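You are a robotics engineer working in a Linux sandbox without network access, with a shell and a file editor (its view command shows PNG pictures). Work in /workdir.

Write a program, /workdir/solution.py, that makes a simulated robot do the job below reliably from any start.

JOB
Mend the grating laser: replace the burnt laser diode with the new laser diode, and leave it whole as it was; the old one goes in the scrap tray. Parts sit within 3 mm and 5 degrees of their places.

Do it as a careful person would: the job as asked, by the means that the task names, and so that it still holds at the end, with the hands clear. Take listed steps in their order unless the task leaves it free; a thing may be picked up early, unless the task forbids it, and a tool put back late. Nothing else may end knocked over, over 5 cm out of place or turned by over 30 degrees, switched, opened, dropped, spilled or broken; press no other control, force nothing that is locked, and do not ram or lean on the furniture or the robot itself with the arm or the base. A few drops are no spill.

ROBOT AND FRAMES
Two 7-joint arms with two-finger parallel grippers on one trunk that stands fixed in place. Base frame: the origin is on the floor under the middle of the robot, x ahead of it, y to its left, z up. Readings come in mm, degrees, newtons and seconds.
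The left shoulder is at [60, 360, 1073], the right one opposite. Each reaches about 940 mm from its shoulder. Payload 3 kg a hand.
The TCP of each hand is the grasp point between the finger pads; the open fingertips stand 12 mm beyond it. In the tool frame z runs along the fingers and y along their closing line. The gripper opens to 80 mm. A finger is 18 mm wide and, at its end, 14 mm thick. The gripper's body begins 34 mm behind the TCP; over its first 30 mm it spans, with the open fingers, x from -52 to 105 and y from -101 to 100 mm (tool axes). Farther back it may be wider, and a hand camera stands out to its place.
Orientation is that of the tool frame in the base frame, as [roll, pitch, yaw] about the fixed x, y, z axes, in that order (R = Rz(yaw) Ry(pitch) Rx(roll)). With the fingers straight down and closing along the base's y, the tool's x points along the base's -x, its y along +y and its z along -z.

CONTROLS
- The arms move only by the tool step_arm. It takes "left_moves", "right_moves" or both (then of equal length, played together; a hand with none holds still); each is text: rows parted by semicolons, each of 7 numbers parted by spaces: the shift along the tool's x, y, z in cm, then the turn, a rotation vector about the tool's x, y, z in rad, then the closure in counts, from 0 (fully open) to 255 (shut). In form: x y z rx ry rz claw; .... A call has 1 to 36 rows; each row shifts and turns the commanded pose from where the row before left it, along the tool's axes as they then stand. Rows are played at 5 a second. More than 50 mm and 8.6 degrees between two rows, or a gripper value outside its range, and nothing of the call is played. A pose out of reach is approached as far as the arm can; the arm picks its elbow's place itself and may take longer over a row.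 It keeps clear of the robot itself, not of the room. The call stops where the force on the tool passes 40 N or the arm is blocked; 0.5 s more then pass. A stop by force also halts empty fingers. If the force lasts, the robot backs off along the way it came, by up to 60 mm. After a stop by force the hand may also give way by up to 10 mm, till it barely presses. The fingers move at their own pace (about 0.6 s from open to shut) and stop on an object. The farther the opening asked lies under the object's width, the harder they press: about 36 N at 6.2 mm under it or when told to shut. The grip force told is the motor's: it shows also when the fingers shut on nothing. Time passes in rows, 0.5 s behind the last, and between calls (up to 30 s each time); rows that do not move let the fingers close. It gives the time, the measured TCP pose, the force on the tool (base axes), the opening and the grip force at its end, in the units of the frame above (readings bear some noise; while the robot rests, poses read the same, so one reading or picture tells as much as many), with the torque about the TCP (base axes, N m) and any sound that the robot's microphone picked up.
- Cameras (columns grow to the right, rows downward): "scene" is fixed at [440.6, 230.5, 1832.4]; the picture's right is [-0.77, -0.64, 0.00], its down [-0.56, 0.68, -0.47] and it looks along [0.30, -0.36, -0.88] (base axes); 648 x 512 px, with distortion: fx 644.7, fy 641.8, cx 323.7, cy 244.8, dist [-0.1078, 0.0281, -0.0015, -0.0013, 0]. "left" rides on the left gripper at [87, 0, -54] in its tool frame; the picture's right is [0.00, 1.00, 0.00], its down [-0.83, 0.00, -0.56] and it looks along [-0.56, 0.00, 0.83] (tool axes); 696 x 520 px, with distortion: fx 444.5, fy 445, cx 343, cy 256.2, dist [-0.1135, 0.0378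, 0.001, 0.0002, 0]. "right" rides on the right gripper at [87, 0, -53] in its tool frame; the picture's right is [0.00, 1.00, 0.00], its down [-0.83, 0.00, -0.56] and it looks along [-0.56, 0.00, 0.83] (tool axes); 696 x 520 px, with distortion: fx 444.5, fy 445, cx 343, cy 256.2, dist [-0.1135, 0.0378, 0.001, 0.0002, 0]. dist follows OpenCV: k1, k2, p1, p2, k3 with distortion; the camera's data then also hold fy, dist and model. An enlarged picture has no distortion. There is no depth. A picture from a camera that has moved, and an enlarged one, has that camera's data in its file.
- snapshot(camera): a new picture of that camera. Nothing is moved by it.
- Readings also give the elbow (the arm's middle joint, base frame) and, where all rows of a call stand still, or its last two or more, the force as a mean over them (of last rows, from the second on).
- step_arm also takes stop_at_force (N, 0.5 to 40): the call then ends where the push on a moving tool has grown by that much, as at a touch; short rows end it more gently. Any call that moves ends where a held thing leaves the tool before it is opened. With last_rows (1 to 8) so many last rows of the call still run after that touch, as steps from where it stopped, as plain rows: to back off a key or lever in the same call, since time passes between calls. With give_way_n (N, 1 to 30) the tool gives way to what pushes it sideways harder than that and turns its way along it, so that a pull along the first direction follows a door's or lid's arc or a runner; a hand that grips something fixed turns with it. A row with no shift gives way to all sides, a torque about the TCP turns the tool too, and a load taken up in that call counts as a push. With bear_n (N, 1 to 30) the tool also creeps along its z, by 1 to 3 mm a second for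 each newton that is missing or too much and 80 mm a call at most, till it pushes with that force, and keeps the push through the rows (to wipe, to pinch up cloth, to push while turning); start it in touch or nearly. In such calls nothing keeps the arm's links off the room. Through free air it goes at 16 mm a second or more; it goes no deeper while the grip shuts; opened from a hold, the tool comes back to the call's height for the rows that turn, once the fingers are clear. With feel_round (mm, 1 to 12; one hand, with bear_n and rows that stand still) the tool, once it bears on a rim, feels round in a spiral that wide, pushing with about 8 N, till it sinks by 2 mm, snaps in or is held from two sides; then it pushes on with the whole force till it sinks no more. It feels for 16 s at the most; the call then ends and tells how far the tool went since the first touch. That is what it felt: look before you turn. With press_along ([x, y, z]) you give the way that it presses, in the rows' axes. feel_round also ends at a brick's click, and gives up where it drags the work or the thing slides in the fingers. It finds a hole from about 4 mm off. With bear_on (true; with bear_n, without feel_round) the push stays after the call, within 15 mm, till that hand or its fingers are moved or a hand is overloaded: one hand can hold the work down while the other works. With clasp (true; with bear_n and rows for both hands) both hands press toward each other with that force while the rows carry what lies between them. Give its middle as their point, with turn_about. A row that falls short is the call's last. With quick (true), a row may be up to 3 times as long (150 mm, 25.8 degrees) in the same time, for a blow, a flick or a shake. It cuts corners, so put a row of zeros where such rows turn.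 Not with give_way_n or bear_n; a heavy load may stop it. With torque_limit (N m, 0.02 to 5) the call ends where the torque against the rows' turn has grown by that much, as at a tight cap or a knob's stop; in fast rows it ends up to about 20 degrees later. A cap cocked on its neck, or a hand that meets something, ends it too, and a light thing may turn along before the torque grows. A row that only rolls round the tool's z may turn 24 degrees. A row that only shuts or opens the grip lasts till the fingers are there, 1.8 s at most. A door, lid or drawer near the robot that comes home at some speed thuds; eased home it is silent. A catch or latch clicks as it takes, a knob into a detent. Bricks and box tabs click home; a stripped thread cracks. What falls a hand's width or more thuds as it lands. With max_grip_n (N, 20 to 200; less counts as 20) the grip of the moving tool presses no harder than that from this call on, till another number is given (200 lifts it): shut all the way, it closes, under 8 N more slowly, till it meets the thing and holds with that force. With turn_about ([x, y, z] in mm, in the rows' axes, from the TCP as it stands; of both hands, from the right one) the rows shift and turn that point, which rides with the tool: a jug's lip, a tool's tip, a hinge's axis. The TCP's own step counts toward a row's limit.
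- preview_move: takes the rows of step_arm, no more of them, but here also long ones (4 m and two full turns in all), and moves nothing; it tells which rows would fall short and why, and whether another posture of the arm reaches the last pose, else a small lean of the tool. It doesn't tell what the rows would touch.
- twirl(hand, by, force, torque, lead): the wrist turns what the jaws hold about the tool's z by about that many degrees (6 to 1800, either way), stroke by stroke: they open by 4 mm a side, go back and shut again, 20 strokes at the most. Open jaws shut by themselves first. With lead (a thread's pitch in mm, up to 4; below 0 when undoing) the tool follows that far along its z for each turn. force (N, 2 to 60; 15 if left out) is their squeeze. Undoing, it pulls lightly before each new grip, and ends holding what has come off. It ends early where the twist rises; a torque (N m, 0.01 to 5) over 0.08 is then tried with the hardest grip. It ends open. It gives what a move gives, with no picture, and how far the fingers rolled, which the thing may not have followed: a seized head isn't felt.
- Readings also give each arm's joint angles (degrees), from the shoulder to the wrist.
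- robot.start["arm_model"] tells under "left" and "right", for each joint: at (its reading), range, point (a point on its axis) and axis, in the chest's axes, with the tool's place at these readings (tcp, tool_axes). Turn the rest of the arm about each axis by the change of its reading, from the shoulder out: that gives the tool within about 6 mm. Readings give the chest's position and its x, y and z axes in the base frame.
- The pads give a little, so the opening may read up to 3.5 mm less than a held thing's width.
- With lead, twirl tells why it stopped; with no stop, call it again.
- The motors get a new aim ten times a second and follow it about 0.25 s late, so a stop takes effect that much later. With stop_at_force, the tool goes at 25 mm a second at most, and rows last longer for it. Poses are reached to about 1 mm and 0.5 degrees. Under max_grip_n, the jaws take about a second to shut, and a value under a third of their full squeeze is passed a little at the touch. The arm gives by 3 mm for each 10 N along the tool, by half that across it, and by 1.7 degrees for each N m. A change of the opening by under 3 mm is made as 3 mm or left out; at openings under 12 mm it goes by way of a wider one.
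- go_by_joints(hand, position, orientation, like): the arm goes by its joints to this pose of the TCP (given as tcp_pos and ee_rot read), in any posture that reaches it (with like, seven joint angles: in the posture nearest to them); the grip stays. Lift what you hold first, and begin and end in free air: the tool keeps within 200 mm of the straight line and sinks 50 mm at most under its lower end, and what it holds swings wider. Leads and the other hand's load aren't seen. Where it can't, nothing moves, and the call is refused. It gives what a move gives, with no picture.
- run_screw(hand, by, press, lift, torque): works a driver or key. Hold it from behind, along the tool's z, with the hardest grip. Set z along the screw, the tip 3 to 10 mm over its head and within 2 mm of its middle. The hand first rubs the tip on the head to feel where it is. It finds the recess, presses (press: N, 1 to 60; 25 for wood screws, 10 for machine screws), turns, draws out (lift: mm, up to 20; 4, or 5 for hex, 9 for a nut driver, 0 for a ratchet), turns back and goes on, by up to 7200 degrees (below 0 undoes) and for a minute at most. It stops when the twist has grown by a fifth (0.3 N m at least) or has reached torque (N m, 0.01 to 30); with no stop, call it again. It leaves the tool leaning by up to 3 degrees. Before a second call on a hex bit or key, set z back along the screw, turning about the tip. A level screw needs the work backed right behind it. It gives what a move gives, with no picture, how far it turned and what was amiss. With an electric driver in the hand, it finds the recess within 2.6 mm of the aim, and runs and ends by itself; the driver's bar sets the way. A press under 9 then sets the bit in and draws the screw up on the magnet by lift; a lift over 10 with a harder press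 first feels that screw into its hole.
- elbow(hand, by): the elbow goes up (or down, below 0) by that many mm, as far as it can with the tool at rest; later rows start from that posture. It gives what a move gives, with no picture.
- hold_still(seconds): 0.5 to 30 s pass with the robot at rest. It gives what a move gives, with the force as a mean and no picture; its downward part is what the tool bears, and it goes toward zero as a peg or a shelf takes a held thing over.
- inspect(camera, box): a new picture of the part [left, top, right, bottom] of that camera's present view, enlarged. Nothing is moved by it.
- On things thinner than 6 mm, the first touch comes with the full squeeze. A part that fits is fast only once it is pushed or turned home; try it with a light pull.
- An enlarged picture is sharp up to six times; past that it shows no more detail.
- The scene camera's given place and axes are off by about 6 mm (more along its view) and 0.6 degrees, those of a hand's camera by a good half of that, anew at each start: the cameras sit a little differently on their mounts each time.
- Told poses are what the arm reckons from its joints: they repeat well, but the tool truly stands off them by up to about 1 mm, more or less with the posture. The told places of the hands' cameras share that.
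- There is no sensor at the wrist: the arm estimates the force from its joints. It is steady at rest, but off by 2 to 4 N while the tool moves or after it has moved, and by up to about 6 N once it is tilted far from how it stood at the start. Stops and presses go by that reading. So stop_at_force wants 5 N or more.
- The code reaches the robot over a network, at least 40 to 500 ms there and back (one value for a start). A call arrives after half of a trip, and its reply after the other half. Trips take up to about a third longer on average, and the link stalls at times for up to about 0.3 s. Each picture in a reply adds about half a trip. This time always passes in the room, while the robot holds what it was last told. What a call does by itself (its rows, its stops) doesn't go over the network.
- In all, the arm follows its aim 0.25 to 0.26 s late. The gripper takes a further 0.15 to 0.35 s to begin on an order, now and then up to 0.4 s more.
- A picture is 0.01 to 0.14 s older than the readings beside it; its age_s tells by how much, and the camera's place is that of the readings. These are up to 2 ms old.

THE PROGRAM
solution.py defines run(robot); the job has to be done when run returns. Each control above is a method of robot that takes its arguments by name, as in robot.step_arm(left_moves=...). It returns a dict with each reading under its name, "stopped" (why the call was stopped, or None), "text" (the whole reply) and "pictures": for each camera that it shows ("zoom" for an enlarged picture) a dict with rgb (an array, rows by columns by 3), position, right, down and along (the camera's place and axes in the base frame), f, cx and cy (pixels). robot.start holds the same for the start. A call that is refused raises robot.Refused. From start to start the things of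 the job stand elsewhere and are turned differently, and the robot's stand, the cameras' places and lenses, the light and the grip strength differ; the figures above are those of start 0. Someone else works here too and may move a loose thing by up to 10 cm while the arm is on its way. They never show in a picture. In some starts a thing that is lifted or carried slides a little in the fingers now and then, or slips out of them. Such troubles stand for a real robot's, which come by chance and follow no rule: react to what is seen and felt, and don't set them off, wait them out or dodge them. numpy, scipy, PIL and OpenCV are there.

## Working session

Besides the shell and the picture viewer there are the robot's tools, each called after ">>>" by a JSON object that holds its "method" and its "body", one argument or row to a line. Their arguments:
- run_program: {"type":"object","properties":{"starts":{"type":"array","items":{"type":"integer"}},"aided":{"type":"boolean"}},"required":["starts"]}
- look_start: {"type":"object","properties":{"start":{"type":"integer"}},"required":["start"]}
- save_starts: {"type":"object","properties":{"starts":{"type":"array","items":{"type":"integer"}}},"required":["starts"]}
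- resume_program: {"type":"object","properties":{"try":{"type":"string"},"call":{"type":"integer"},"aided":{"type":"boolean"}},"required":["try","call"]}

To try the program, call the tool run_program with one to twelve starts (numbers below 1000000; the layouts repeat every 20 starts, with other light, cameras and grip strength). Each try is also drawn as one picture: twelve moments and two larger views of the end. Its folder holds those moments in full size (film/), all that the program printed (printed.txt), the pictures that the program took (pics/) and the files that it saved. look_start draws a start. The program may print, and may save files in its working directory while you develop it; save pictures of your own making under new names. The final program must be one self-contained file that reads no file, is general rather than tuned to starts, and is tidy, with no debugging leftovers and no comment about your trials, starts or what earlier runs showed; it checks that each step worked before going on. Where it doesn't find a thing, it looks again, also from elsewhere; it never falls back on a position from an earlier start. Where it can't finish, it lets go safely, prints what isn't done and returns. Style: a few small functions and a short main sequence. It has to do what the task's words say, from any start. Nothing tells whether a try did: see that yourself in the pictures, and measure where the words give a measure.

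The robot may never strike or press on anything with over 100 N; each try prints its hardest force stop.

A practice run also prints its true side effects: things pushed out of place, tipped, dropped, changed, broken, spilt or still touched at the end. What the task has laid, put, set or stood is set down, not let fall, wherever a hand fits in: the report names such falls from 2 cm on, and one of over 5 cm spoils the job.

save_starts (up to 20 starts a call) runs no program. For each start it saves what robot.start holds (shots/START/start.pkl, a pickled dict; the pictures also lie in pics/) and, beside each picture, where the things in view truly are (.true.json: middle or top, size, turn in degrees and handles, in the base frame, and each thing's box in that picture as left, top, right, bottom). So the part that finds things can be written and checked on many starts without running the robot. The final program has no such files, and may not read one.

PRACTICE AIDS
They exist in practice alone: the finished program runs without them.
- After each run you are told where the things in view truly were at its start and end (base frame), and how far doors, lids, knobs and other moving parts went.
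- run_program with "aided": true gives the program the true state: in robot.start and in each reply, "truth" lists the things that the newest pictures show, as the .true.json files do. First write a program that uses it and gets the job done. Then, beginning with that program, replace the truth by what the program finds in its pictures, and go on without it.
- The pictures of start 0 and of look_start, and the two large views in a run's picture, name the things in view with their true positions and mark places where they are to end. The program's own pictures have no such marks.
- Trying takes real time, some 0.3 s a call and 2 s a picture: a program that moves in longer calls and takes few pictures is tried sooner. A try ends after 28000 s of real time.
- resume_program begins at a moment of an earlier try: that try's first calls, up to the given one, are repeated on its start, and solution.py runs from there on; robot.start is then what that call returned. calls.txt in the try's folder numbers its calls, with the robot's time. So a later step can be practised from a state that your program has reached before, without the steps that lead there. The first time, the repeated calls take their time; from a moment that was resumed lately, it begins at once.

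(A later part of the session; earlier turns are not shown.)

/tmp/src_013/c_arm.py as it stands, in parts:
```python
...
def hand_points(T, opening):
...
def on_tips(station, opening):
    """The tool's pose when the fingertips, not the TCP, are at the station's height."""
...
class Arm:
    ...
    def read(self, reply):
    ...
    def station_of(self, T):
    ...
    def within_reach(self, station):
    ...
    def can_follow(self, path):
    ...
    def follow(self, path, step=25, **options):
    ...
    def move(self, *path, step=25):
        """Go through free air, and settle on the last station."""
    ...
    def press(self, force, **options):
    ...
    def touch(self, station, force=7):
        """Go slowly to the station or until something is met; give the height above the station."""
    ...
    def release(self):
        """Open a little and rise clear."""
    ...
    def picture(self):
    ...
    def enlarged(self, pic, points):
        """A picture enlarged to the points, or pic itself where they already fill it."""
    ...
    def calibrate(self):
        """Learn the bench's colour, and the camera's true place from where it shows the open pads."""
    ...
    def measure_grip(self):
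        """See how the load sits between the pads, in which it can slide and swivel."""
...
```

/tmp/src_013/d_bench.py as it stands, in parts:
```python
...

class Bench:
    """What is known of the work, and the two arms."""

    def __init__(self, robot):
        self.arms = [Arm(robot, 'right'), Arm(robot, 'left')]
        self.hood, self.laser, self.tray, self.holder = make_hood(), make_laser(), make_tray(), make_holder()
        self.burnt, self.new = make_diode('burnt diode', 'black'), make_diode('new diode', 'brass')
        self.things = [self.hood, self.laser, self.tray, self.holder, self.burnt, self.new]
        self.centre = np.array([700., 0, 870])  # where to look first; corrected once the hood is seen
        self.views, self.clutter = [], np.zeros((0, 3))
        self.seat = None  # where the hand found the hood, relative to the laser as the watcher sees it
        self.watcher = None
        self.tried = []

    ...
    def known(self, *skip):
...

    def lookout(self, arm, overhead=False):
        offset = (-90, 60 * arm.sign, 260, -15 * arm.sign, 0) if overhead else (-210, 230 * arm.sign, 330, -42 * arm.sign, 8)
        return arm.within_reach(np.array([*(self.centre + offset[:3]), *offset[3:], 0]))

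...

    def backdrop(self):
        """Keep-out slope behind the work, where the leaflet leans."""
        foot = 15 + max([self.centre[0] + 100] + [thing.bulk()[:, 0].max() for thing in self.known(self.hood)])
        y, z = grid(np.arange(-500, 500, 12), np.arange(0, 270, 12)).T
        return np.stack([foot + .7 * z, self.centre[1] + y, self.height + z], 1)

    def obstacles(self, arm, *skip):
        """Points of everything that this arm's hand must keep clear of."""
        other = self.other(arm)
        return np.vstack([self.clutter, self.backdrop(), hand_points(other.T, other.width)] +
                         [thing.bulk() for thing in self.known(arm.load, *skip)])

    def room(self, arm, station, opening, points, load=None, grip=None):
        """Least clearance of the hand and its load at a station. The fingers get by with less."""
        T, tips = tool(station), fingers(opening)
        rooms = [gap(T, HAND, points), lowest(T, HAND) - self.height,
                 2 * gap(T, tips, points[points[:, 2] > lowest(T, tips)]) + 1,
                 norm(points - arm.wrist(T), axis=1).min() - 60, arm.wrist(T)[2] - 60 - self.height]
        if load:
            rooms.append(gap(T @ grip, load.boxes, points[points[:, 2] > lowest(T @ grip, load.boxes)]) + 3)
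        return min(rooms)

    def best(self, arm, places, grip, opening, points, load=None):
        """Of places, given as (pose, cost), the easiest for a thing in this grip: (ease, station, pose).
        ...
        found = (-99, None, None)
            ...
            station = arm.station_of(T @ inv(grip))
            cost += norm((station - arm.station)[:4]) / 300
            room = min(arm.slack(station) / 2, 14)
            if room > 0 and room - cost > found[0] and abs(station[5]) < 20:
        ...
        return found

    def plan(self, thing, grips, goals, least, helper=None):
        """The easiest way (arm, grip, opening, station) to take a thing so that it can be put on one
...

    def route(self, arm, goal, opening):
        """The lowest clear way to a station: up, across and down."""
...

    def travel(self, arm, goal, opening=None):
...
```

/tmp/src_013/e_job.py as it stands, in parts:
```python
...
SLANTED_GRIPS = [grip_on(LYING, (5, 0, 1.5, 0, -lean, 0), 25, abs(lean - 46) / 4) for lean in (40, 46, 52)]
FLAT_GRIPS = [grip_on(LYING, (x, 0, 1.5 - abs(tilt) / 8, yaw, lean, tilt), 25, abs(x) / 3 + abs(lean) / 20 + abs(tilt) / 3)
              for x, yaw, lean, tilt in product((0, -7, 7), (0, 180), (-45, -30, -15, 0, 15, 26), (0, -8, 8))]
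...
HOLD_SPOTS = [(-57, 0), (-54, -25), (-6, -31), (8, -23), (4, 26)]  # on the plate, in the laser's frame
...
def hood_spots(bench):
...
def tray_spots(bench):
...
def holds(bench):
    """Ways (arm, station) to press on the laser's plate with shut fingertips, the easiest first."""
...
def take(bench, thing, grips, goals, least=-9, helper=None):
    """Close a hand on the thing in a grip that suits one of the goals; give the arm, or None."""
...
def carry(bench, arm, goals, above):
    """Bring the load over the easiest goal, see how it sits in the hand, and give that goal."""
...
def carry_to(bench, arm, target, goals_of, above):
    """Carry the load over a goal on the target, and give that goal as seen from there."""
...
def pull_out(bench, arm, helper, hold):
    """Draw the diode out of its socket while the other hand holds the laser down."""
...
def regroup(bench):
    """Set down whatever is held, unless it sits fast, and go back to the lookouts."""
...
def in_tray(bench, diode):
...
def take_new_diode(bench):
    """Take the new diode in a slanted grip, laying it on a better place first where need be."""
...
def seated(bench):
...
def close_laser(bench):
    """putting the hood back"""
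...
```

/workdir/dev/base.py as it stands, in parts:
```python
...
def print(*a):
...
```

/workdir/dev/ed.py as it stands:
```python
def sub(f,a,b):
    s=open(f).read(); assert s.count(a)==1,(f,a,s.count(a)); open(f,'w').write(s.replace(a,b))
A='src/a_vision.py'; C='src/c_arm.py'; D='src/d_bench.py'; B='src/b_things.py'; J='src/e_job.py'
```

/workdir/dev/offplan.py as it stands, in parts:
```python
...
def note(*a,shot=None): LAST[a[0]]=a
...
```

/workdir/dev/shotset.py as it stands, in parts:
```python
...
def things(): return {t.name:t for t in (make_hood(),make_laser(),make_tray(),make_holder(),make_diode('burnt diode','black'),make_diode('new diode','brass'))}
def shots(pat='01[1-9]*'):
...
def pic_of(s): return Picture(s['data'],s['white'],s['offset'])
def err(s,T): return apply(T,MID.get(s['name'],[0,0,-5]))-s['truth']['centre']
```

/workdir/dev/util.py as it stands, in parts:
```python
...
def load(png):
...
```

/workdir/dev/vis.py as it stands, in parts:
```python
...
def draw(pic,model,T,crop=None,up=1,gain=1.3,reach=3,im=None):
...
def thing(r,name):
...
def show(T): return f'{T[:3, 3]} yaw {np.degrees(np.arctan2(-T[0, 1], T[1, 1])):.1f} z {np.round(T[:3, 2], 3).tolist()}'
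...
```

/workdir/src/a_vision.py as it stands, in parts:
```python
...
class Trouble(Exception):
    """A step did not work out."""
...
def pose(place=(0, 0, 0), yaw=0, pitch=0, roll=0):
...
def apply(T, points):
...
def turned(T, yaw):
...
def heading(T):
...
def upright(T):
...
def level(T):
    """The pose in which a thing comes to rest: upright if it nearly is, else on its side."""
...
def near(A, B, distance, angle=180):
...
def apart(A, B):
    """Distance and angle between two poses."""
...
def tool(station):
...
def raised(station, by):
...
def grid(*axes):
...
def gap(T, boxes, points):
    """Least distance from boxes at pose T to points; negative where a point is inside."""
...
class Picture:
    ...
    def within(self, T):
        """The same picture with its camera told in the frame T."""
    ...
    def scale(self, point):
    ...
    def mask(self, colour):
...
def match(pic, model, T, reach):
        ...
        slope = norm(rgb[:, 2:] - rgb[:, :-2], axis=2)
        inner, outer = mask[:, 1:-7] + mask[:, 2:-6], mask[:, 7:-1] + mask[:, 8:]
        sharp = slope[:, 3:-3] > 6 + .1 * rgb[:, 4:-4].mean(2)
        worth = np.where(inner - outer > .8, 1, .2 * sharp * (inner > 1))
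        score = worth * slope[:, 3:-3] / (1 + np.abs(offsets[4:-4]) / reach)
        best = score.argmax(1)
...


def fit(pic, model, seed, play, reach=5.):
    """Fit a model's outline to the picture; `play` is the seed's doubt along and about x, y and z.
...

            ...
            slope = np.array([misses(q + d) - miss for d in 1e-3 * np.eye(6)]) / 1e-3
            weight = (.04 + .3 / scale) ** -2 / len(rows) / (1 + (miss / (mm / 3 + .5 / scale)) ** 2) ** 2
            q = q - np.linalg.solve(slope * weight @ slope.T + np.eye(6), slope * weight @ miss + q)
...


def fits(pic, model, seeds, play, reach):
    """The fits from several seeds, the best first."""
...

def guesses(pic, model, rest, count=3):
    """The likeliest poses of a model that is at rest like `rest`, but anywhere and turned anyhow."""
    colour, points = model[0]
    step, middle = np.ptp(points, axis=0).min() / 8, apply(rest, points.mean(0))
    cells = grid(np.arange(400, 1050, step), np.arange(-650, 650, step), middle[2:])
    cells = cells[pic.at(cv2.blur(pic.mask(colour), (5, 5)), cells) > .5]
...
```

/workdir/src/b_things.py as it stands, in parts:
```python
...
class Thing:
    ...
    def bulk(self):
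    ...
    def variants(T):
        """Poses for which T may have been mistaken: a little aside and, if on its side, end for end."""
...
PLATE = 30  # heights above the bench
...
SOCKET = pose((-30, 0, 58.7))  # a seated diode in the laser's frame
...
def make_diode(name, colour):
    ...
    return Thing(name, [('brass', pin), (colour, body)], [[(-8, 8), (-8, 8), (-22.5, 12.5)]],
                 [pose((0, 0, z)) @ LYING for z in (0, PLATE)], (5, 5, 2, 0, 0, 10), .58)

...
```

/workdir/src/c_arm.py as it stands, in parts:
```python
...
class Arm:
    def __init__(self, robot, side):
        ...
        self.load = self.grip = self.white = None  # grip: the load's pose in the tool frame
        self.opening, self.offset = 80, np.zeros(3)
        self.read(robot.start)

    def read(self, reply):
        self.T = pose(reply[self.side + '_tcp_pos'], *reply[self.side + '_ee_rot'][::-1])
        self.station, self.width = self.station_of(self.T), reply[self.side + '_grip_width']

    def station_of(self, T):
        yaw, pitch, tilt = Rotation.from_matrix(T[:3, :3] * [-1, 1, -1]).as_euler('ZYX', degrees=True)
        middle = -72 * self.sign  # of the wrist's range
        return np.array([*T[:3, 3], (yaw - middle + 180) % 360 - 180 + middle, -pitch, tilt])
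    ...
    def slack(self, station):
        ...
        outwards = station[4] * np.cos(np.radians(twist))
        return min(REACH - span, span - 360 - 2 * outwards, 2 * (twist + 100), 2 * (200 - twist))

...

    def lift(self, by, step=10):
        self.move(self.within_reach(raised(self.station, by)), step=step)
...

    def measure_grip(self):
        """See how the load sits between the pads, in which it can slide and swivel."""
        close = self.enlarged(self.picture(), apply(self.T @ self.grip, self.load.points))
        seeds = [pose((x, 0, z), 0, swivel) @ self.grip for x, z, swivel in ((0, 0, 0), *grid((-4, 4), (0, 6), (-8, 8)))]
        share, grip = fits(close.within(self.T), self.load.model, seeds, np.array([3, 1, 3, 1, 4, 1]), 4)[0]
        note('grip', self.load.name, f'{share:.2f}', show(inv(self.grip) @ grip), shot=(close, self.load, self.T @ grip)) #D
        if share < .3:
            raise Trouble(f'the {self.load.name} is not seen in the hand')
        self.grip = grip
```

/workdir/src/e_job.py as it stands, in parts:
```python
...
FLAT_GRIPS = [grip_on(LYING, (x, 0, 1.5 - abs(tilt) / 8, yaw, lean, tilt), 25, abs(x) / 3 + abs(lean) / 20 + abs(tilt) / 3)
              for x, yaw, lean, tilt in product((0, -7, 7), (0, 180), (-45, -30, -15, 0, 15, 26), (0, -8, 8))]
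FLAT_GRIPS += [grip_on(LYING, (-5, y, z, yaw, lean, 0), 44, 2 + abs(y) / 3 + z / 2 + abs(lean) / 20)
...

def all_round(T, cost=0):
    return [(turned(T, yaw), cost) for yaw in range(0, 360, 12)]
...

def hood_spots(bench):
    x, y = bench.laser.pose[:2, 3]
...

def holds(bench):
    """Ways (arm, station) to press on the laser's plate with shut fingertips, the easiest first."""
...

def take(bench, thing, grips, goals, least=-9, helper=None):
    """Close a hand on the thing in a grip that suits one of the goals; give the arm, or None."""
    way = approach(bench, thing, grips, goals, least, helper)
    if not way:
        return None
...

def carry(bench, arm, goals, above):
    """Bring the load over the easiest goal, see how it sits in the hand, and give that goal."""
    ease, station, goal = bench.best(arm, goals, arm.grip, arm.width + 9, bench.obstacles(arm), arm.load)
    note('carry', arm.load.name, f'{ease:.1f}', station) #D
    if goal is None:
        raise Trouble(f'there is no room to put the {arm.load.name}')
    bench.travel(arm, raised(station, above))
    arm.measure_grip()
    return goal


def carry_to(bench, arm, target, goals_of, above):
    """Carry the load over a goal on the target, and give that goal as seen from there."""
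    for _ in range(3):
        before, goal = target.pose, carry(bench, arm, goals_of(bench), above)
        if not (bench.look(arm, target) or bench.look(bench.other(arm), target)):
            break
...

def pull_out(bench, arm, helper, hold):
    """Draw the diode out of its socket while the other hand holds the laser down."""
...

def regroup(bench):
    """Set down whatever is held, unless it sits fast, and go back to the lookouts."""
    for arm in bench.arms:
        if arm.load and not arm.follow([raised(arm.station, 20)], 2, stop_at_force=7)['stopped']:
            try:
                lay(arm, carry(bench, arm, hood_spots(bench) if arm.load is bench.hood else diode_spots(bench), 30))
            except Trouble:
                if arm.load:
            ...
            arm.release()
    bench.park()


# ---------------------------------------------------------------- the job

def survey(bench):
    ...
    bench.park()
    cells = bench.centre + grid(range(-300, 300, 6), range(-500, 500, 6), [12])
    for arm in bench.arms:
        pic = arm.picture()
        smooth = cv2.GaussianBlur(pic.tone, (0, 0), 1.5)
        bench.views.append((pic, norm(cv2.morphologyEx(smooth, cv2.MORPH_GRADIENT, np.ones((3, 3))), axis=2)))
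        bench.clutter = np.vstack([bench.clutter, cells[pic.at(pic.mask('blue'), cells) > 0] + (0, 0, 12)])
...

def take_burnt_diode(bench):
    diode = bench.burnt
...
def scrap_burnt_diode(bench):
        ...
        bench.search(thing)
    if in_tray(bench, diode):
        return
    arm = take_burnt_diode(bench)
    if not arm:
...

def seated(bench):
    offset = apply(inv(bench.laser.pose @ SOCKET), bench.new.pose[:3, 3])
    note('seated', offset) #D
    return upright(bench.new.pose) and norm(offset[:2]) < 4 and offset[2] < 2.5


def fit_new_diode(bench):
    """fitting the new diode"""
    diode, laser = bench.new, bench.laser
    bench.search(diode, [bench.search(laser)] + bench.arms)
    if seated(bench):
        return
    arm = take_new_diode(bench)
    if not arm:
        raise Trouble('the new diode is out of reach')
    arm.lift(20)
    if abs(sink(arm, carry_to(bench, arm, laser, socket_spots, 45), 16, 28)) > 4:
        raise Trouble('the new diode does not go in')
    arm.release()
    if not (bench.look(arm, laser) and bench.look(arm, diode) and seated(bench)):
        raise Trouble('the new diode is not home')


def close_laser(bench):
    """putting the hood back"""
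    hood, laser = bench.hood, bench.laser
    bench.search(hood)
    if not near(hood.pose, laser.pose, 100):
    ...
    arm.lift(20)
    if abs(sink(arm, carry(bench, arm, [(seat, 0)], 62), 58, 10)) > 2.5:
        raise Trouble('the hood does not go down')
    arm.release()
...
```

View /tmp/m.png

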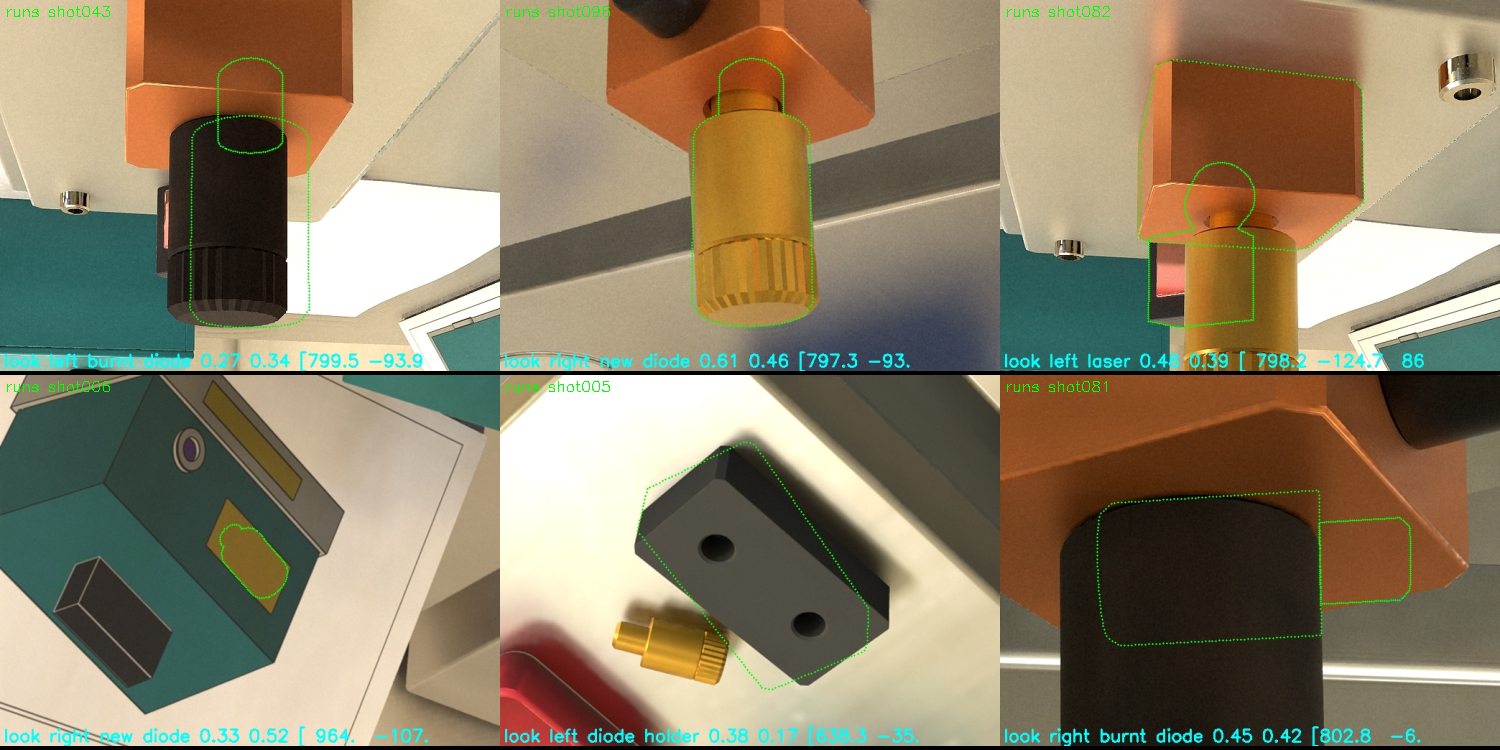

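```bash
cd /workdir; cat > /tmp/t4.py <<'E'
exec(open('/workdir/dev/shotset.py').read())
TH=things()
s=[s for s in shots('013_start7') if s['id'].endswith(':43')][0]
pic=pic_of(s); th=TH[s['name']]; T=s['T']
print(pic.white, pic.scale(T[:3,3]))
for sh,F in fits(pic,th.model,th.variants(T),th.play,3): print(round(sh,2),err(s,F))
G=T.copy(); G[:3,3]-=err(s,T)
print('truth seed',[(round(sh,2),err(s,F)) for sh,F in [fit(pic,th.model,G,th.play,3)]])
a=draw(pic,th.model,T,reach=50); b=cv2.cvtColor((pic.mask('black')*255).astype(np.uint8),cv2.COLOR_GRAY2BGR); b[...,0]=(pic.mask('brass')*255).astype(np.uint8)
cv2.imwrite('/tmp/m.png',np.hstack([a,b]))
print(pic.tone[300,300]-pic.white,pic.tone[200,300]-pic.white,pic.tone[400,300]-pic.white, pic.rgb[300,300])
E
export OMP_NUM_THREADS=1 OPENBLAS_NUM_THREADS=1; python3 /tmp/t4.py
```

```text
[ 0.1 -0.2  5. ] 10.054930732483664
0.45 [-2.9 11.1  0.5]
0.42 [-2.1  1.8 -1. ]
0.41 [ 1.1 -3.5 -2. ]
0.36 [-1.2 -6.6 -2.2]
0.29 [ 1.7  1.2 -1.2]
0.27 [ 9.3  8.5 -1.1]
0.26 [ 9.   1.5 -1.2]
0.26 [ 8.2 -5.2 -1.7]
0.22 [ 2.   9.2 -0.2]
truth seed [(np.float64(0.69), array([-0.5,  2.1, -1. ]))]
[ 0.1  0.  -1.8] [ 0.1  0.  -1.7] [ 0.1  0.1 -1.7] [26. 21. 18.]
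```

View /tmp/m.png

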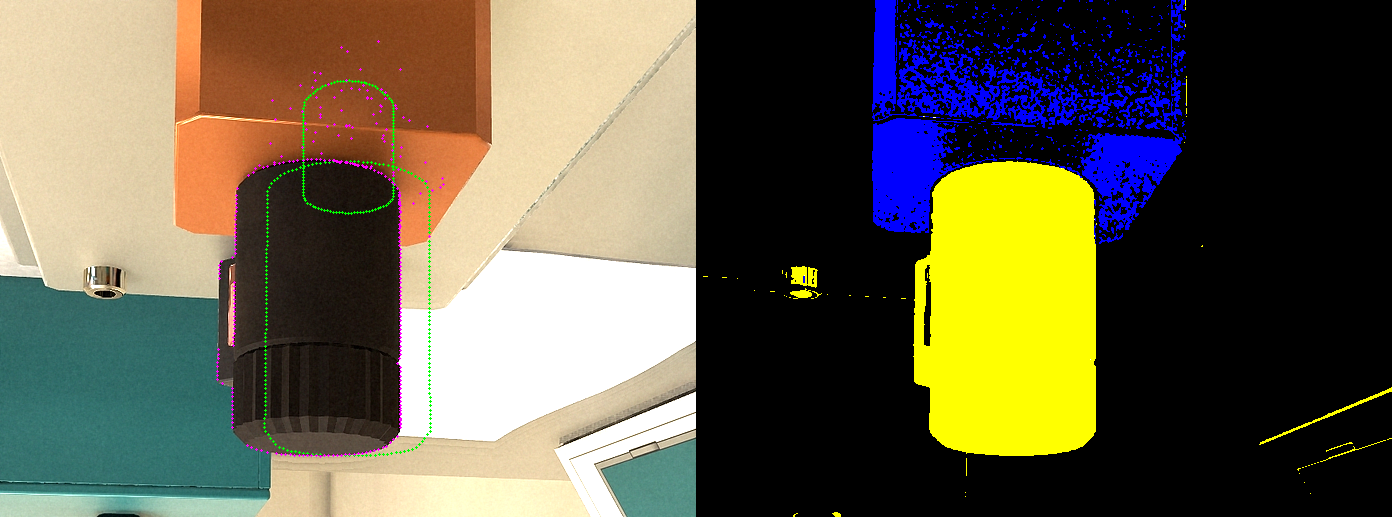

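```bash
cd /workdir; python3 - <<'E'
exec(open('dev/ed.py').read())
sub(A,"""        inner, outer = mask[:, 1:-7] + mask[:, 2:-6], mask[:, 7:-1] + mask[:, 8:]
        sharp = slope[:, 3:-3] > 6 + .1 * rgb[:, 4:-4].mean(2)
        worth = np.where(inner - outer > .8, 1, .2 * sharp * (inner > 1))
""","""        (inner, outer), sides = [(v[:, 1:-7] + v[:, 2:-6], v[:, 7:-1] + v[:, 8:]) for v in (mask, rgb)]
        least = 6 + .1 * rgb[:, 4:-4].mean(2)
        sharp, contrast = slope[:, 3:-3] > least, norm(sides[0] - sides[1], axis=2) > CC * least
        worth = np.where((inner - outer > .8) & contrast, 1, .2 * (sharp & (inner > 1)))
""")
sub(A,"(miss / (mm / 3 + .5 / scale))","(miss / (mm / DD + .5 / scale))")
E
cat > /tmp/t5.py <<'E'
exec(open('/workdir/dev/shotset.py').read())
CC,DD=float(sys.argv[1]),float(sys.argv[2])
TH=things(); rng=np.random.default_rng(0)
R={}; cnt={}
for s in shots():
    if s['T'] is None or not s['truth'] or 'grip' in s['note']: continue
    th=TH[s['name']]; e0=err(s,s['T']); true=bool(norm(e0)<13)
    d=norm(s['data']['position']-s['T'][:3,3]); key=(s['name'],true,bool(d<300)); k2=(s['id'].split(':')[0],key); cnt[k2]=cnt.get(k2,0)+1
    if cnt[k2]>3: continue
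    pic=pic_of(s); T=s['T']
    sh,F=fits(pic,th.model,th.variants(T),th.play,3)[0]
    conv=np.mean([near(fit(pic,th.model,pose((3*np.cos(a),3*np.sin(a),0))@F,th.play,3)[1],F,1.5) for a in np.arange(6)*1.047]) if true else 0
    R.setdefault(key,[]).append((sh,norm(err(s,F)),conv))
print('CC,DD',CC,DD)
for k,v in sorted(R.items()):
    v=np.array(v); print('  ',k,len(v),'share',np.round(np.percentile(v[:,0],[0,50,100]),2).tolist(),*(('err',np.round(np.percentile(v[:,1],[50,100]),1).tolist(),'conv',round(v[:,2].mean(),2)) if k[1] else ()))
E
export OMP_NUM_THREADS=1 OPENBLAS_NUM_THREADS=1; (python3 /tmp/t5.py 0 3; python3 /tmp/t5.py 3 3) > /tmp/o1 & (python3 /tmp/t5.py 3 1.5; python3 /tmp/t5.py 4.5 1.5) > /tmp/o2; wait; cat /tmp/o1 /tmp/o2
```

```text
CC,DD 0.0 3.0
   ('burnt diode', False, True) 9 share [0.2, 0.32, 0.43]
   ('burnt diode', True, False) 14 share [0.69, 0.71, 0.74] err [5.7, 7.8] conv 1.0
   ('burnt diode', True, True) 17 share [0.45, 0.65, 0.79] err [1.6, 11.5] conv 0.9
   ('diode holder', False, False) 19 share [0.13, 0.22, 0.47]
   ('diode holder', False, True) 3 share [0.2, 0.2, 0.22]
   ('diode holder', True, False) 9 share [0.19, 0.91, 0.96] err [1.4, 3.1] conv 0.94
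   ('diode holder', True, True) 6 share [0.57, 0.72, 0.99] err [1.8, 2.5] conv 0.75
   ('hood', False, False) 2 share [0.16, 0.29, 0.42]
   ('hood', True, False) 17 share [0.61, 0.7, 0.78] err [3.0, 5.7] conv 0.84
   ('hood', True, True) 13 share [0.77, 0.91, 1.0] err [2.8, 4.4] conv 1.0
   ('laser', False, True) 3 share [0.31, 0.33, 0.33]
   ('laser', True, False) 23 share [0.65, 0.78, 0.88] err [4.2, 8.0] conv 1.0
   ('laser', True, True) 7 share [0.39, 0.67, 0.84] err [1.8, 2.0] conv 0.98
   ('new diode', False, False) 6 share [0.39, 0.47, 0.55]
   ('new diode', False, True) 3 share [0.32, 0.32, 0.33]
   ('new diode', True, False) 17 share [0.71, 0.98, 1.0] err [4.1, 5.5] conv 1.0
   ('new diode', True, True) 14 share [0.66, 0.91, 0.99] err [1.4, 4.0] conv 0.95
   ('scrap tray', True, False) 20 share [0.54, 0.84, 0.95] err [6.5, 8.2] conv 0.88
   ('scrap tray', True, True) 14 share [0.58, 0.76, 0.88] err [0.9, 2.6] conv 0.96
CC,DD 3.0 3.0
   ('burnt diode', False, True) 9 share [0.16, 0.3, 0.4]
   ('burnt diode', True, False) 14 share [0.69, 0.71, 0.74] err [5.7, 7.8] conv 1.0
   ('burnt diode', True, True) 17 share [0.53, 0.62, 0.79] err [1.6, 3.1] conv 0.98
   ('diode holder', False, False) 19 share [0.12, 0.22, 0.47]
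   ('diode holder', False, True) 3 share [0.18, 0.2, 0.22]
   ('diode holder', True, False) 9 share [0.2, 0.91, 0.96] err [1.4, 3.1] conv 0.94
   ('diode holder', True, True) 6 share [0.57, 0.73, 0.99] err [1.8, 2.5] conv 0.81
   ('hood', False, False) 2 share [0.16, 0.28, 0.41]
   ('hood', True, False) 17 share [0.61, 0.7, 0.78] err [3.3, 5.7] conv 0.87
   ('hood', True, True) 13 share [0.77, 0.92, 1.0] err [2.8, 4.4] conv 1.0
   ('laser', False, True) 3 share [0.29, 0.31, 0.32]
   ('laser', True, False) 23 share [0.65, 0.78, 0.87] err [4.2, 8.5] conv 1.0
   ('laser', True, True) 7 share [0.38, 0.66, 0.85] err [1.8, 2.0] conv 0.98
   ('new diode', False, False) 6 share [0.31, 0.4, 0.55]
   ('new diode', False, True) 3 share [0.27, 0.31, 0.32]
   ('new diode', True, False) 17 share [0.71, 0.98, 1.0] err [4.1, 5.5] conv 1.0
   ('new diode', True, True) 14 share [0.64, 0.9, 0.99] err [1.4, 4.0] conv 1.0
   ('scrap tray', True, False) 20 share [0.53, 0.82, 0.95] err [6.2, 8.4] conv 0.92
   ('scrap tray', True, True) 14 share [0.58, 0.76, 0.88] err [0.9, 2.7] conv 0.99
CC,DD 3.0 1.5
   ('burnt diode', False, True) 9 share [0.17, 0.4, 0.47]
   ('burnt diode', True, False) 14 share [0.69, 0.71, 0.74] err [5.5, 7.3] conv 1.0
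   ('burnt diode', True, True) 17 share [0.53, 0.62, 0.79] err [1.6, 2.9] conv 1.0
   ('diode holder', False, False) 19 share [0.14, 0.22, 0.47]
   ('diode holder', False, True) 3 share [0.2, 0.22, 0.25]
   ('diode holder', True, False) 9 share [0.89, 0.91, 0.96] err [1.4, 1.7] conv 1.0
   ('diode holder', True, True) 6 share [0.57, 0.73, 0.99] err [1.8, 2.5] conv 1.0
   ('hood', False, False) 2 share [0.17, 0.29, 0.41]
   ('hood', True, False) 17 share [0.61, 0.71, 0.8] err [3.1, 5.9] conv 0.89
   ('hood', True, True) 13 share [0.79, 0.92, 1.0] err [2.8, 4.6] conv 1.0
   ('laser', False, True) 3 share [0.29, 0.31, 0.31]
   ('laser', True, False) 23 share [0.67, 0.78, 0.87] err [4.6, 7.4] conv 1.0
   ('laser', True, True) 7 share [0.38, 0.66, 0.84] err [1.8, 2.0] conv 0.98
   ('new diode', False, False) 6 share [0.3, 0.43, 0.55]
   ('new diode', False, True) 3 share [0.31, 0.34, 0.36]
   ('new diode', True, False) 17 share [0.72, 0.98, 1.0] err [3.8, 6.0] conv 1.0
   ('new diode', True, True) 14 share [0.65, 0.9, 0.99] err [1.4, 3.9] conv 1.0
   ('scrap tray', True, False) 20 share [0.7, 0.85, 0.94] err [6.5, 8.3] conv 0.92
   ('scrap tray', True, True) 14 share [0.58, 0.77, 0.88] err [0.9, 4.9] conv 0.94
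CC,DD 4.5 1.5
   ('burnt diode', False, True) 9 share [0.17, 0.39, 0.47]
   ('burnt diode', True, False) 14 share [0.69, 0.71, 0.74] err [5.1, 7.3] conv 1.0
   ('burnt diode', True, True) 17 share [0.53, 0.62, 0.79] err [1.6, 2.9] conv 1.0
   ('diode holder', False, False) 19 share [0.14, 0.22, 0.47]
   ('diode holder', False, True) 3 share [0.2, 0.22, 0.25]
   ('diode holder', True, False) 9 share [0.89, 0.91, 0.96] err [1.4, 1.7] conv 1.0
   ('diode holder', True, True) 6 share [0.57, 0.73, 0.99] err [1.8, 2.5] conv 1.0
   ('hood', False, False) 2 share [0.16, 0.29, 0.41]
   ('hood', True, False) 17 share [0.6, 0.7, 0.8] err [3.1, 4.8] conv 0.92
   ('hood', True, True) 13 share [0.77, 0.92, 1.0] err [2.8, 4.6] conv 1.0
   ('laser', False, True) 3 share [0.28, 0.29, 0.32]
   ('laser', True, False) 23 share [0.67, 0.78, 0.87] err [4.5, 7.5] conv 1.0
   ('laser', True, True) 7 share [0.38, 0.66, 0.84] err [1.9, 2.0] conv 0.93
   ('new diode', False, False) 6 share [0.31, 0.43, 0.55]
   ('new diode', False, True) 3 share [0.27, 0.27, 0.36]
   ('new diode', True, False) 17 share [0.72, 0.97, 1.0] err [3.7, 5.4] conv 1.0
   ('new diode', True, True) 14 share [0.63, 0.89, 0.99] err [1.3, 3.9] conv 1.0
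   ('scrap tray', True, False) 20 share [0.71, 0.78, 0.95] err [6.1, 8.3] conv 0.89
   ('scrap tray', True, True) 14 share [0.6, 0.77, 0.88] err [0.9, 3.1] conv 0.93
```

```bash
cd /workdir; python3 - <<'E'
exec(open('dev/ed.py').read())
sub(A,"> CC * least","> 3 * least"); sub(A,"mm / DD","mm / 1.5")
sub(A,'''def guesses(pic, model, rest, count=3):
    """The likeliest poses of a model that is at rest like `rest`, but anywhere and turned anyhow."""''',
'''def guesses(pic, model, rest, far, count=3):
    """The likeliest poses of a model that is at rest like `rest`, but anywhere up to x = far and turned anyhow."""''')
sub(A,"np.arange(400, 1050, step)","np.arange(400, far, step)")
sub(B,"(5, 5, 2, 0, 0, 10), .58)","(5, 5, 2, 0, 0, 10), .61)")
# ---- arm
sub(C,"""        self.opening, self.offset = 80, np.zeros(3)
        self.read(robot.start)
""","""        self.opening, self.offset, self.snapped = 80, np.zeros(3), False
        self.read(robot.start)
        self.posture = self.joints
""")
sub(C,"""reply[self.side + '_grip_width']

""","""reply[self.side + '_grip_width']
        self.joints = list(reply[self.side + '_joint angles'])
        self.snapped |= bool(re.search('heard:.*snap', reply.get('text', '')))

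""")
sub(C,"2 * (twist + 100), 2 * (200 - twist))","(twist + 105) / 1.5, (195 - twist) / 1.5)")
sub(C,"""    def lift(self, by, step=10):""",'''    def unwind(self, station):
        """Go by the joints to a station in free air, back into the arm's first posture."""
        T = tool(station)
        angles = Rotation.from_matrix(T[:3, :3]).as_euler('xyz', degrees=True)
        self.read(self.robot.go_by_joints(hand=self.side, position=T[:3, 3].tolist(), orientation=angles.tolist(),
                                          like=self.posture))

    def lift(self, by, step=10):''')
s=open(C).read(); i=s.index("    def measure_grip")
s=s[:i]+'''    def measure_grip(self):
        """See how the load sits between the pads, in which it can slide and swivel; small changes are likelier."""
        close = self.enlarged(self.picture(), apply(self.T @ self.grip, self.load.points))
        seeds = [pose((x, 0, z), 0, swivel) @ self.grip for x, z, swivel in grid((0, -6, 6), (0, 6), (0, -8, 8))]
        play = np.array([3, 1, 3, 1, 3, 4 if self.width > 25 else 1])
        share, grip = max(fits(close.within(self.T), self.load.model, seeds, play, 4),
                          key=lambda f: 100 * f[0] - sum(apart(f[1] @ inv(self.grip), np.eye(4))))
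        note('grip', self.load.name, f'{share:.2f}', show(inv(self.grip) @ grip), shot=(close, self.load, self.T @ grip)) #D
        if share < .3:
            raise Trouble(f'the {self.load.name} is not seen in the hand')
        self.grip = grip
'''
open(C,'w').write(s)
# ---- bench
s=open(D).read(); i=s.index("    def lookout("); j=s.index("    def backdrop(")
s=s[:i]+'''    def post(self, arm, name):
        x, y, z, yaw, lean = POSTS[name]
        return arm.within_reach(np.array([*(self.centre + (x, y * arm.sign, z)), yaw * arm.sign, lean, 0]))

    def at(self, arm, name):
        return near(arm.T, tool(self.post(arm, name)), 6, 3)

    def withdraw(self, arm):
        """Bring a hand to its lookout, with the arm untwisted."""
        lookout = self.post(arm, 'lookout')
        try:
            if not self.at(arm, 'lookout'):
                self.travel(arm, lookout, 80)
        except Trouble:
            if arm.station[2] < self.height + 150:
                raise
        if not self.at(arm, 'lookout') or max(abs(arm.joints[2]), abs(arm.joints[4])) > 30:
            arm.unwind(lookout)

    def park(self, looker=None):
        """Withdraw both hands; one that stands aside stays there unless it is to look."""
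        for arm in sorted(self.arms, key=lambda a: (self.at(a, 'aside'), -a.station[2])):
            if arm is looker or not self.at(arm, 'aside'):
                self.withdraw(arm)

    def make_way(self, arm):
        """Leave the whole bench to this arm."""
        other = self.other(arm)
        if not self.at(other, 'aside'):
            self.withdraw(other)
            other.move(self.post(other, 'aside'))

    def look(self, arm, thing, pic=None):
        """Find the thing with this arm's camera from where it is; where it was last is tried first."""
        pic = pic or arm.picture()

        def confirmed(seeds, proof):
            seen = []
            for share, T in fits(pic, thing.model, seeds, thing.play, max(4, np.ptp(thing.points) / 12)):
                if share > .25 and len(seen) < 3 and not any(near(T, S, 9, 10) for S in seen):
                    seen.append(T)
                    close = arm.enlarged(pic, apply(T, np.vstack([points for _, points in thing.model])))
                    rough_share = share #D
                    share, T = fits(close, thing.model, thing.variants(T), thing.play, 3)[0]
                    note('look', arm.side, thing.name, f'{rough_share:.2f} {share:.2f}', show(T), shot=(close, thing, T)) #D
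                    if share > proof:
                        if thing is self.hood and thing.pose is not None and not near(T, thing.pose, np.inf, 90):
                            T = T @ pose(yaw=180)
                        thing.pose = T
                        return True
            note('look', arm.side, thing.name, 'NOT SEEN', proof, shot=(pic, thing, None)) #D
            return False

        if thing.pose is not None and confirmed(thing.variants(level(thing.pose)), thing.proof - .14):
            return True
        rests = [pose((0, 0, self.height)) @ rest for rest in thing.rests]
        return confirmed([T for rest in rests for T in guesses(pic, thing.model, rest, self.centre[0] + 190)], thing.proof)

    def look_round(self, arm, thing):
        """Look at the thing and, in the same picture, at a diode's neighbours."""
        pic = arm.picture()
        found = self.look(arm, thing, pic)
        for other in (self.holder, self.tray, self.laser):
            if found and thing is not self.hood and (other.pose is None or near(other.pose, thing.pose, 90)):
                self.look(arm, other, pic)
        return found

    def search(self, thing, arms=None):
        """Find the thing from the lookouts, else from overhead; give the arm that saw it."""
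        for overhead, arm in product((False, True), arms or self.arms):
            self.park(arm)
            if overhead:
                self.make_way(arm)
                self.travel(arm, self.post(arm, 'overhead'), 80)
            if self.look(arm, thing):
                return arm
        raise Trouble(f'the {thing.name} is nowhere to be seen')

'''+s[j:]
i=s.index("    def obstacles("); j=s.index("    def room(")
s=s[:i]+'''    def scenery(self, *skip):
        return np.vstack([self.clutter, self.backdrop()] + [thing.bulk() for thing in self.known(*skip)])

    def obstacles(self, arm, *skip):
        """Points of everything that this arm's hand must keep clear of."""
        other = self.other(arm)
        return np.vstack([self.scenery(arm.load, *skip), hand_points(other.T, other.width)])

'''+s[j:]
i=s.index("    def plan("); j=s.index("    def route(")
s=s[:i]+'''    def plan(self, thing, grips, goals, least, help=None):
        """The easiest way (arm, grip, opening, station) to take a thing so that it can be put on one of the
        goals, or None. Grips are (pose, opening, cost); help(arm, station) is the ease of the other hand's part."""
        points, takes = self.scenery(thing), []
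        for arm, (grip, opening, cost) in product(self.arms, grips):
            for place in self.facings(thing, opening):
                ease, station, _ = self.best(arm, [place], grip, opening, points)
                if ease > least:
                    tried = 4 * sum(a is arm and norm(s - station) < 12 for a, s in self.tried)
                    takes.append((ease - cost - tried, cost + tried, arm, grip, opening, station))
        top, way, onward = -99, None, {}
        for ease, cost, arm, grip, opening, station in sorted(takes, key=lambda t: -t[0]):
            if ease > top:
                if (arm, id(grip)) not in onward:
                    onward[arm, id(grip)] = self.best(arm, goals, grip, opening, points, thing)[0]
                later = min(onward[arm, id(grip)], help(arm, station) if help else 99)
                ease = min(ease, later - cost)
                if later > least and ease > top and arm.can_follow(self.route(arm, raised(station, 50), 80) + [station]):
                    top, way = ease, (arm, grip, opening, station)
        if way: note('way', thing.name, way[0].side, f'{top:.1f}', way[3], way[2], len(takes)) #D
        return way

    def facings(self, thing, opening):
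        """Poses as which a thing may be taken: a lying diode that is free to turn lines up as the fingers close."""
        if thing is self.hood:
            return [(thing.pose, 0)]
        if upright(thing.pose):
            return all_round(thing.pose)
        points = self.scenery(thing)
        places = [(turned(thing.pose, yaw), abs(yaw) / 5) for yaw in np.array([0, -1, 1]) * (15 if opening < 30 else 8)]
        return [p for p in places if gap(p[0], thing.boxes, points) >= min(gap(thing.pose, thing.boxes, points), 1)]

'''+s[j:]
s=s.replace('''class Bench:
''','''# Waiting places of the left hand, from the bench's centre: x, y, z, yaw, lean. The right one's are mirrored.
POSTS = {'lookout': (-210, 230, 330, -42, 8), 'overhead': (-90, 60, 260, -15, 0), 'aside': (-280, 450, 330, -58, 22)}


def all_round(T, cost=0):
    return [(turned(T, yaw), cost) for yaw in range(0, 360, 12)]


class Bench:
''',1)
s=s.replace("            cost += norm((station - arm.station)[:4]) / 300\n","            cost += norm((station - arm.station)[:4]) / 300 + max(0, -arm.sign * station[1] - 60) / 50\n")
s=s.replace("        self.watcher = None\n","        self.watcher, self.snapped = None, False\n")
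open(D,'w').write(s)

# ---- job
s=open(J).read()
i=s.index("def all_round("); j=s.index("def hood_spots(")
s=s[:i]+s[j:]
i=s.index("def holds("); j=s.index("def take(")
s=s[:i]+'''def hold_spots(bench, arm):
    """Poses in which this hand's shut fingertips can press on the laser's plate."""
    points, places = bench.scenery(), []
    for (x, y), yaw, lean in product(HOLD_SPOTS, range(0, 360, 10), (-55, 30, 43)):
        T = bench.laser.pose @ on_tips(np.array([x, y, PLATE, yaw, lean, 0.]), 0)
        towards = (bench.burnt.pose - T)[:2, 3]
        if bench.best(arm, [(T, 0)], np.eye(4), 0, points)[0] > 3:
            places.append((T, (abs(y) + max(x, 0)) / 12 + 3 - 4 * T[:2, 2] @ towards / norm(towards)))
    return sorted(places, key=lambda place: place[1])


def best_hold(bench, puller, station, places):
    """The (ease, station) at which the other hand keeps clear of one that pulls from this station."""
    swept = [hand_points(tool(raised(station, z)), 22) for z in (-12, 0, 15, 30)]
    return bench.best(bench.other(puller), places, np.eye(4), 0, np.vstack([bench.scenery(), *swept]))[:2]


# ---------------------------------------------------------------- handling

def approach(bench, thing, *wishes):
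    """Bring a hand over the thing as last seen from close by; None where no grip suits."""
    arm = None
    for _ in range(5):
        way = bench.plan(thing, *wishes)
        if not way or (way[0] is arm and near(arm.T, tool(raised(way[3], 60)), 16, 20)):
            return way
        arm, _, _, station = way
        bench.make_way(arm)
        bench.travel(arm, raised(station, 60), 80)
        if not bench.look_round(arm, thing):
            break
    bench.tried.append((arm, station))
    raise Trouble(f'the {thing.name} is not where it was seen')


'''+s[j:]
s=s.replace("def take(bench, thing, grips, goals, least=-9, helper=None):","def take(bench, thing, grips, goals, least=-9, help=None):").replace("goals, least, helper)\n    if not way","goals, least, help)\n    if not way")
i=s.index("def carry("); j=s.index("def carry_to(")
s=s[:i]+'''def carry(bench, arm, goals, above):
    """Bring the load over the easiest goal, see how it sits in the hand, and give that goal."""
    for _ in range(3):
        grip = arm.grip
        ease, station, goal = bench.best(arm, goals, grip, arm.width + 9, bench.obstacles(arm), arm.load)
        note('carry', arm.load.name, f'{ease:.1f}', station) #D
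        if goal is None:
            raise Trouble(f'there is no room to put the {arm.load.name}')
        bench.travel(arm, raised(station, above))
        arm.measure_grip()
        if near(grip, arm.grip, 8, 6):
            return goal
    raise Trouble(f'the {arm.load.name} keeps sliding in the fingers')


'''+s[j:]
i=s.index("def pull_out("); j=s.index("def regroup(")
s=s[:i]+'''def pull_out(bench, arm):
    """Draw the diode out of its socket while the other hand holds the laser down."""
    helper = bench.other(arm)
    ease, hold = best_hold(bench, arm, arm.station, hold_spots(bench, helper))
    if hold is None:
        raise Trouble('there is no room to hold the laser down')
    above = raised(hold, 12)
    behind = above - np.append(50 * tool(hold)[:3, 2], [0, 0, 0])
    bench.travel(helper, behind, 0)
    try:
        bumped = helper.follow([above], 4, stop_at_force=9)['stopped']
        short = 99 if bumped else helper.touch(raised(hold, -10)) - 10
        note('hold', helper.side, f'{ease:.1f}', hold, f'short {short:.1f}') #D
        if not -5 < short < 6:
            bench.tried.append((arm, arm.station))
            raise Trouble('the fingertips missed the laser')
        helper.press(26, bear_on=True)
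        try:
            arm.lift(30, 2.5)
        finally:
            helper.press(2)
    finally:
        helper.move(*([] if helper.station[2] > above[2] else [above]), behind, step=8)
        bench.make_way(arm)


def sink(arm, seat, above, rim):
    """Lower the load into its seat, feeling for it where it stops higher than `rim`; give the seat's station."""
    station = arm.station_of(seat @ inv(arm.grip))
    arm.move(raised(station, above))
    short = arm.touch(raised(station, -6), 6) - 6
    note('sink', arm.load.name, f'short {short:.1f}', arm.station - station) #D
    if rim < short < 13:
        arm.press(10, feel_round=4)
        note('felt', arm.station - station) #D
    return station


def push_home(bench, arm, station):
    """Push the diode down until it snaps in."""
    if arm.station[2] - station[2] < 13:
        arm.press(28)
    if arm.station[2] - station[2] < 8 and not arm.snapped:
        arm.touch(raised(arm.station, -30), 34)
    bench.snapped |= arm.snapped
    note('pushed', arm.snapped, arm.station - station) #D
    if not arm.snapped and abs(arm.station[2] - station[2]) > 4:
        raise Trouble('the new diode does not go in')


'''+s[j:]
s=s.replace('''        if arm.load and not arm.follow([raised(arm.station, 20)], 2, stop_at_force=7)['stopped']:
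            try:
''','''        if arm.load and not arm.follow([raised(arm.station, 20)], 2, stop_at_force=7)['stopped']:
            try:
                bench.make_way(arm)
''')
s=s.replace('''        bench.park()
        if not arm.calibrate():
            bench.travel(arm, bench.lookout(arm, True), 80)
''','''        bench.park(arm)
        if not arm.calibrate():
            bench.make_way(arm)
            bench.travel(arm, bench.post(arm, 'overhead'), 80)
''')
s=s.replace('''    bench.park()
    cells = bench.centre + grid(range(-300, 300, 6), range(-500, 500, 6), [12])
    for arm in bench.arms:
        pic = arm.picture()
''','''    cells = bench.centre + grid(range(-300, 300, 6), range(-500, 500, 6), [12])
    for arm in bench.arms:
        bench.park(arm)
        pic = arm.picture()
''')
i=s.index("def take_burnt_diode("); j=s.index("    if in_tray(bench, diode):\n        return\n")
s=s[:i]+'''def in_socket(bench, diode):
    return diode.pose is not None and upright(diode.pose) and near(diode.pose, bench.laser.pose @ SOCKET, 13)


def find_with_laser(bench, diode):
    """Look for the laser and for a diode, which goes along with it while in the socket."""
    riding = in_socket(bench, diode)
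    arm = bench.search(bench.laser)
    if riding:
        diode.pose = bench.laser.pose @ SOCKET
    bench.search(diode, [arm, bench.other(arm)])


def take_burnt_diode(bench):
    if not in_socket(bench, bench.burnt):
        return take(bench, bench.burnt, FLAT_GRIPS, tray_spots(bench))
    places = {arm: hold_spots(bench, bench.other(arm)) for arm in bench.arms}
    arm = take(bench, bench.burnt, SLANTED_GRIPS, tray_spots(bench), -9,
               lambda arm, station: best_hold(bench, arm, station, places[arm])[0])
    if arm:
        pull_out(bench, arm)
    return arm


def scrap_burnt_diode(bench):
    """putting the burnt diode in the scrap tray"""
    diode, tray = bench.burnt, bench.tray
    bench.search(tray)
    find_with_laser(bench, diode)
'''+s[j:]
i=s.index("def seated("); j=s.index("def close_laser(")
s=s[:i]+'''def seated(bench):
    offset = apply(inv(bench.laser.pose @ SOCKET), bench.new.pose[:3, 3])
    note('seated', offset) #D
    return in_socket(bench, bench.new) and offset[2] < (4 if bench.snapped else 2)


def fit_new_diode(bench):
    """fitting the new diode"""
    diode, laser = bench.new, bench.laser
    find_with_laser(bench, diode)
    if seated(bench):
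        return
    arm = take_new_diode(bench)
    if not arm:
        raise Trouble('the new diode is out of reach')
    arm.snapped = False
    if in_socket(bench, diode):
        push_home(bench, arm, arm.station_of(laser.pose @ SOCKET @ pose(yaw=heading(inv(laser.pose) @ arm.T @ arm.grip)) @ inv(arm.grip)))
    else:
        arm.lift(20)
        push_home(bench, arm, sink(arm, carry_to(bench, arm, laser, socket_spots, 45), 16, 7.5))
    arm.release()
    if not (bench.look_round(arm, diode) and seated(bench)):
        raise Trouble('the new diode is not home')


'''+s[j:]
s=s.replace('''    if abs(sink(arm, carry(bench, arm, [(seat, 0)], 62), 58, 10)) > 2.5:
''','''    station = sink(arm, carry(bench, arm, [(seat, 0)], 62), 58, 2)
    if abs(arm.station[2] - station[2]) > 2.5:
''')
s=s.replace("product((0, -7, 7), (0, 180)","product((0, -7, 7, 12), (0, 180)")
open(J,'w').write(s)
E
grep -n "lookout(" src/*.py dev/offplan.py
```

```text
dev/offplan.py:10:    for a in b.arms: place(a,b.lookout(a))
```

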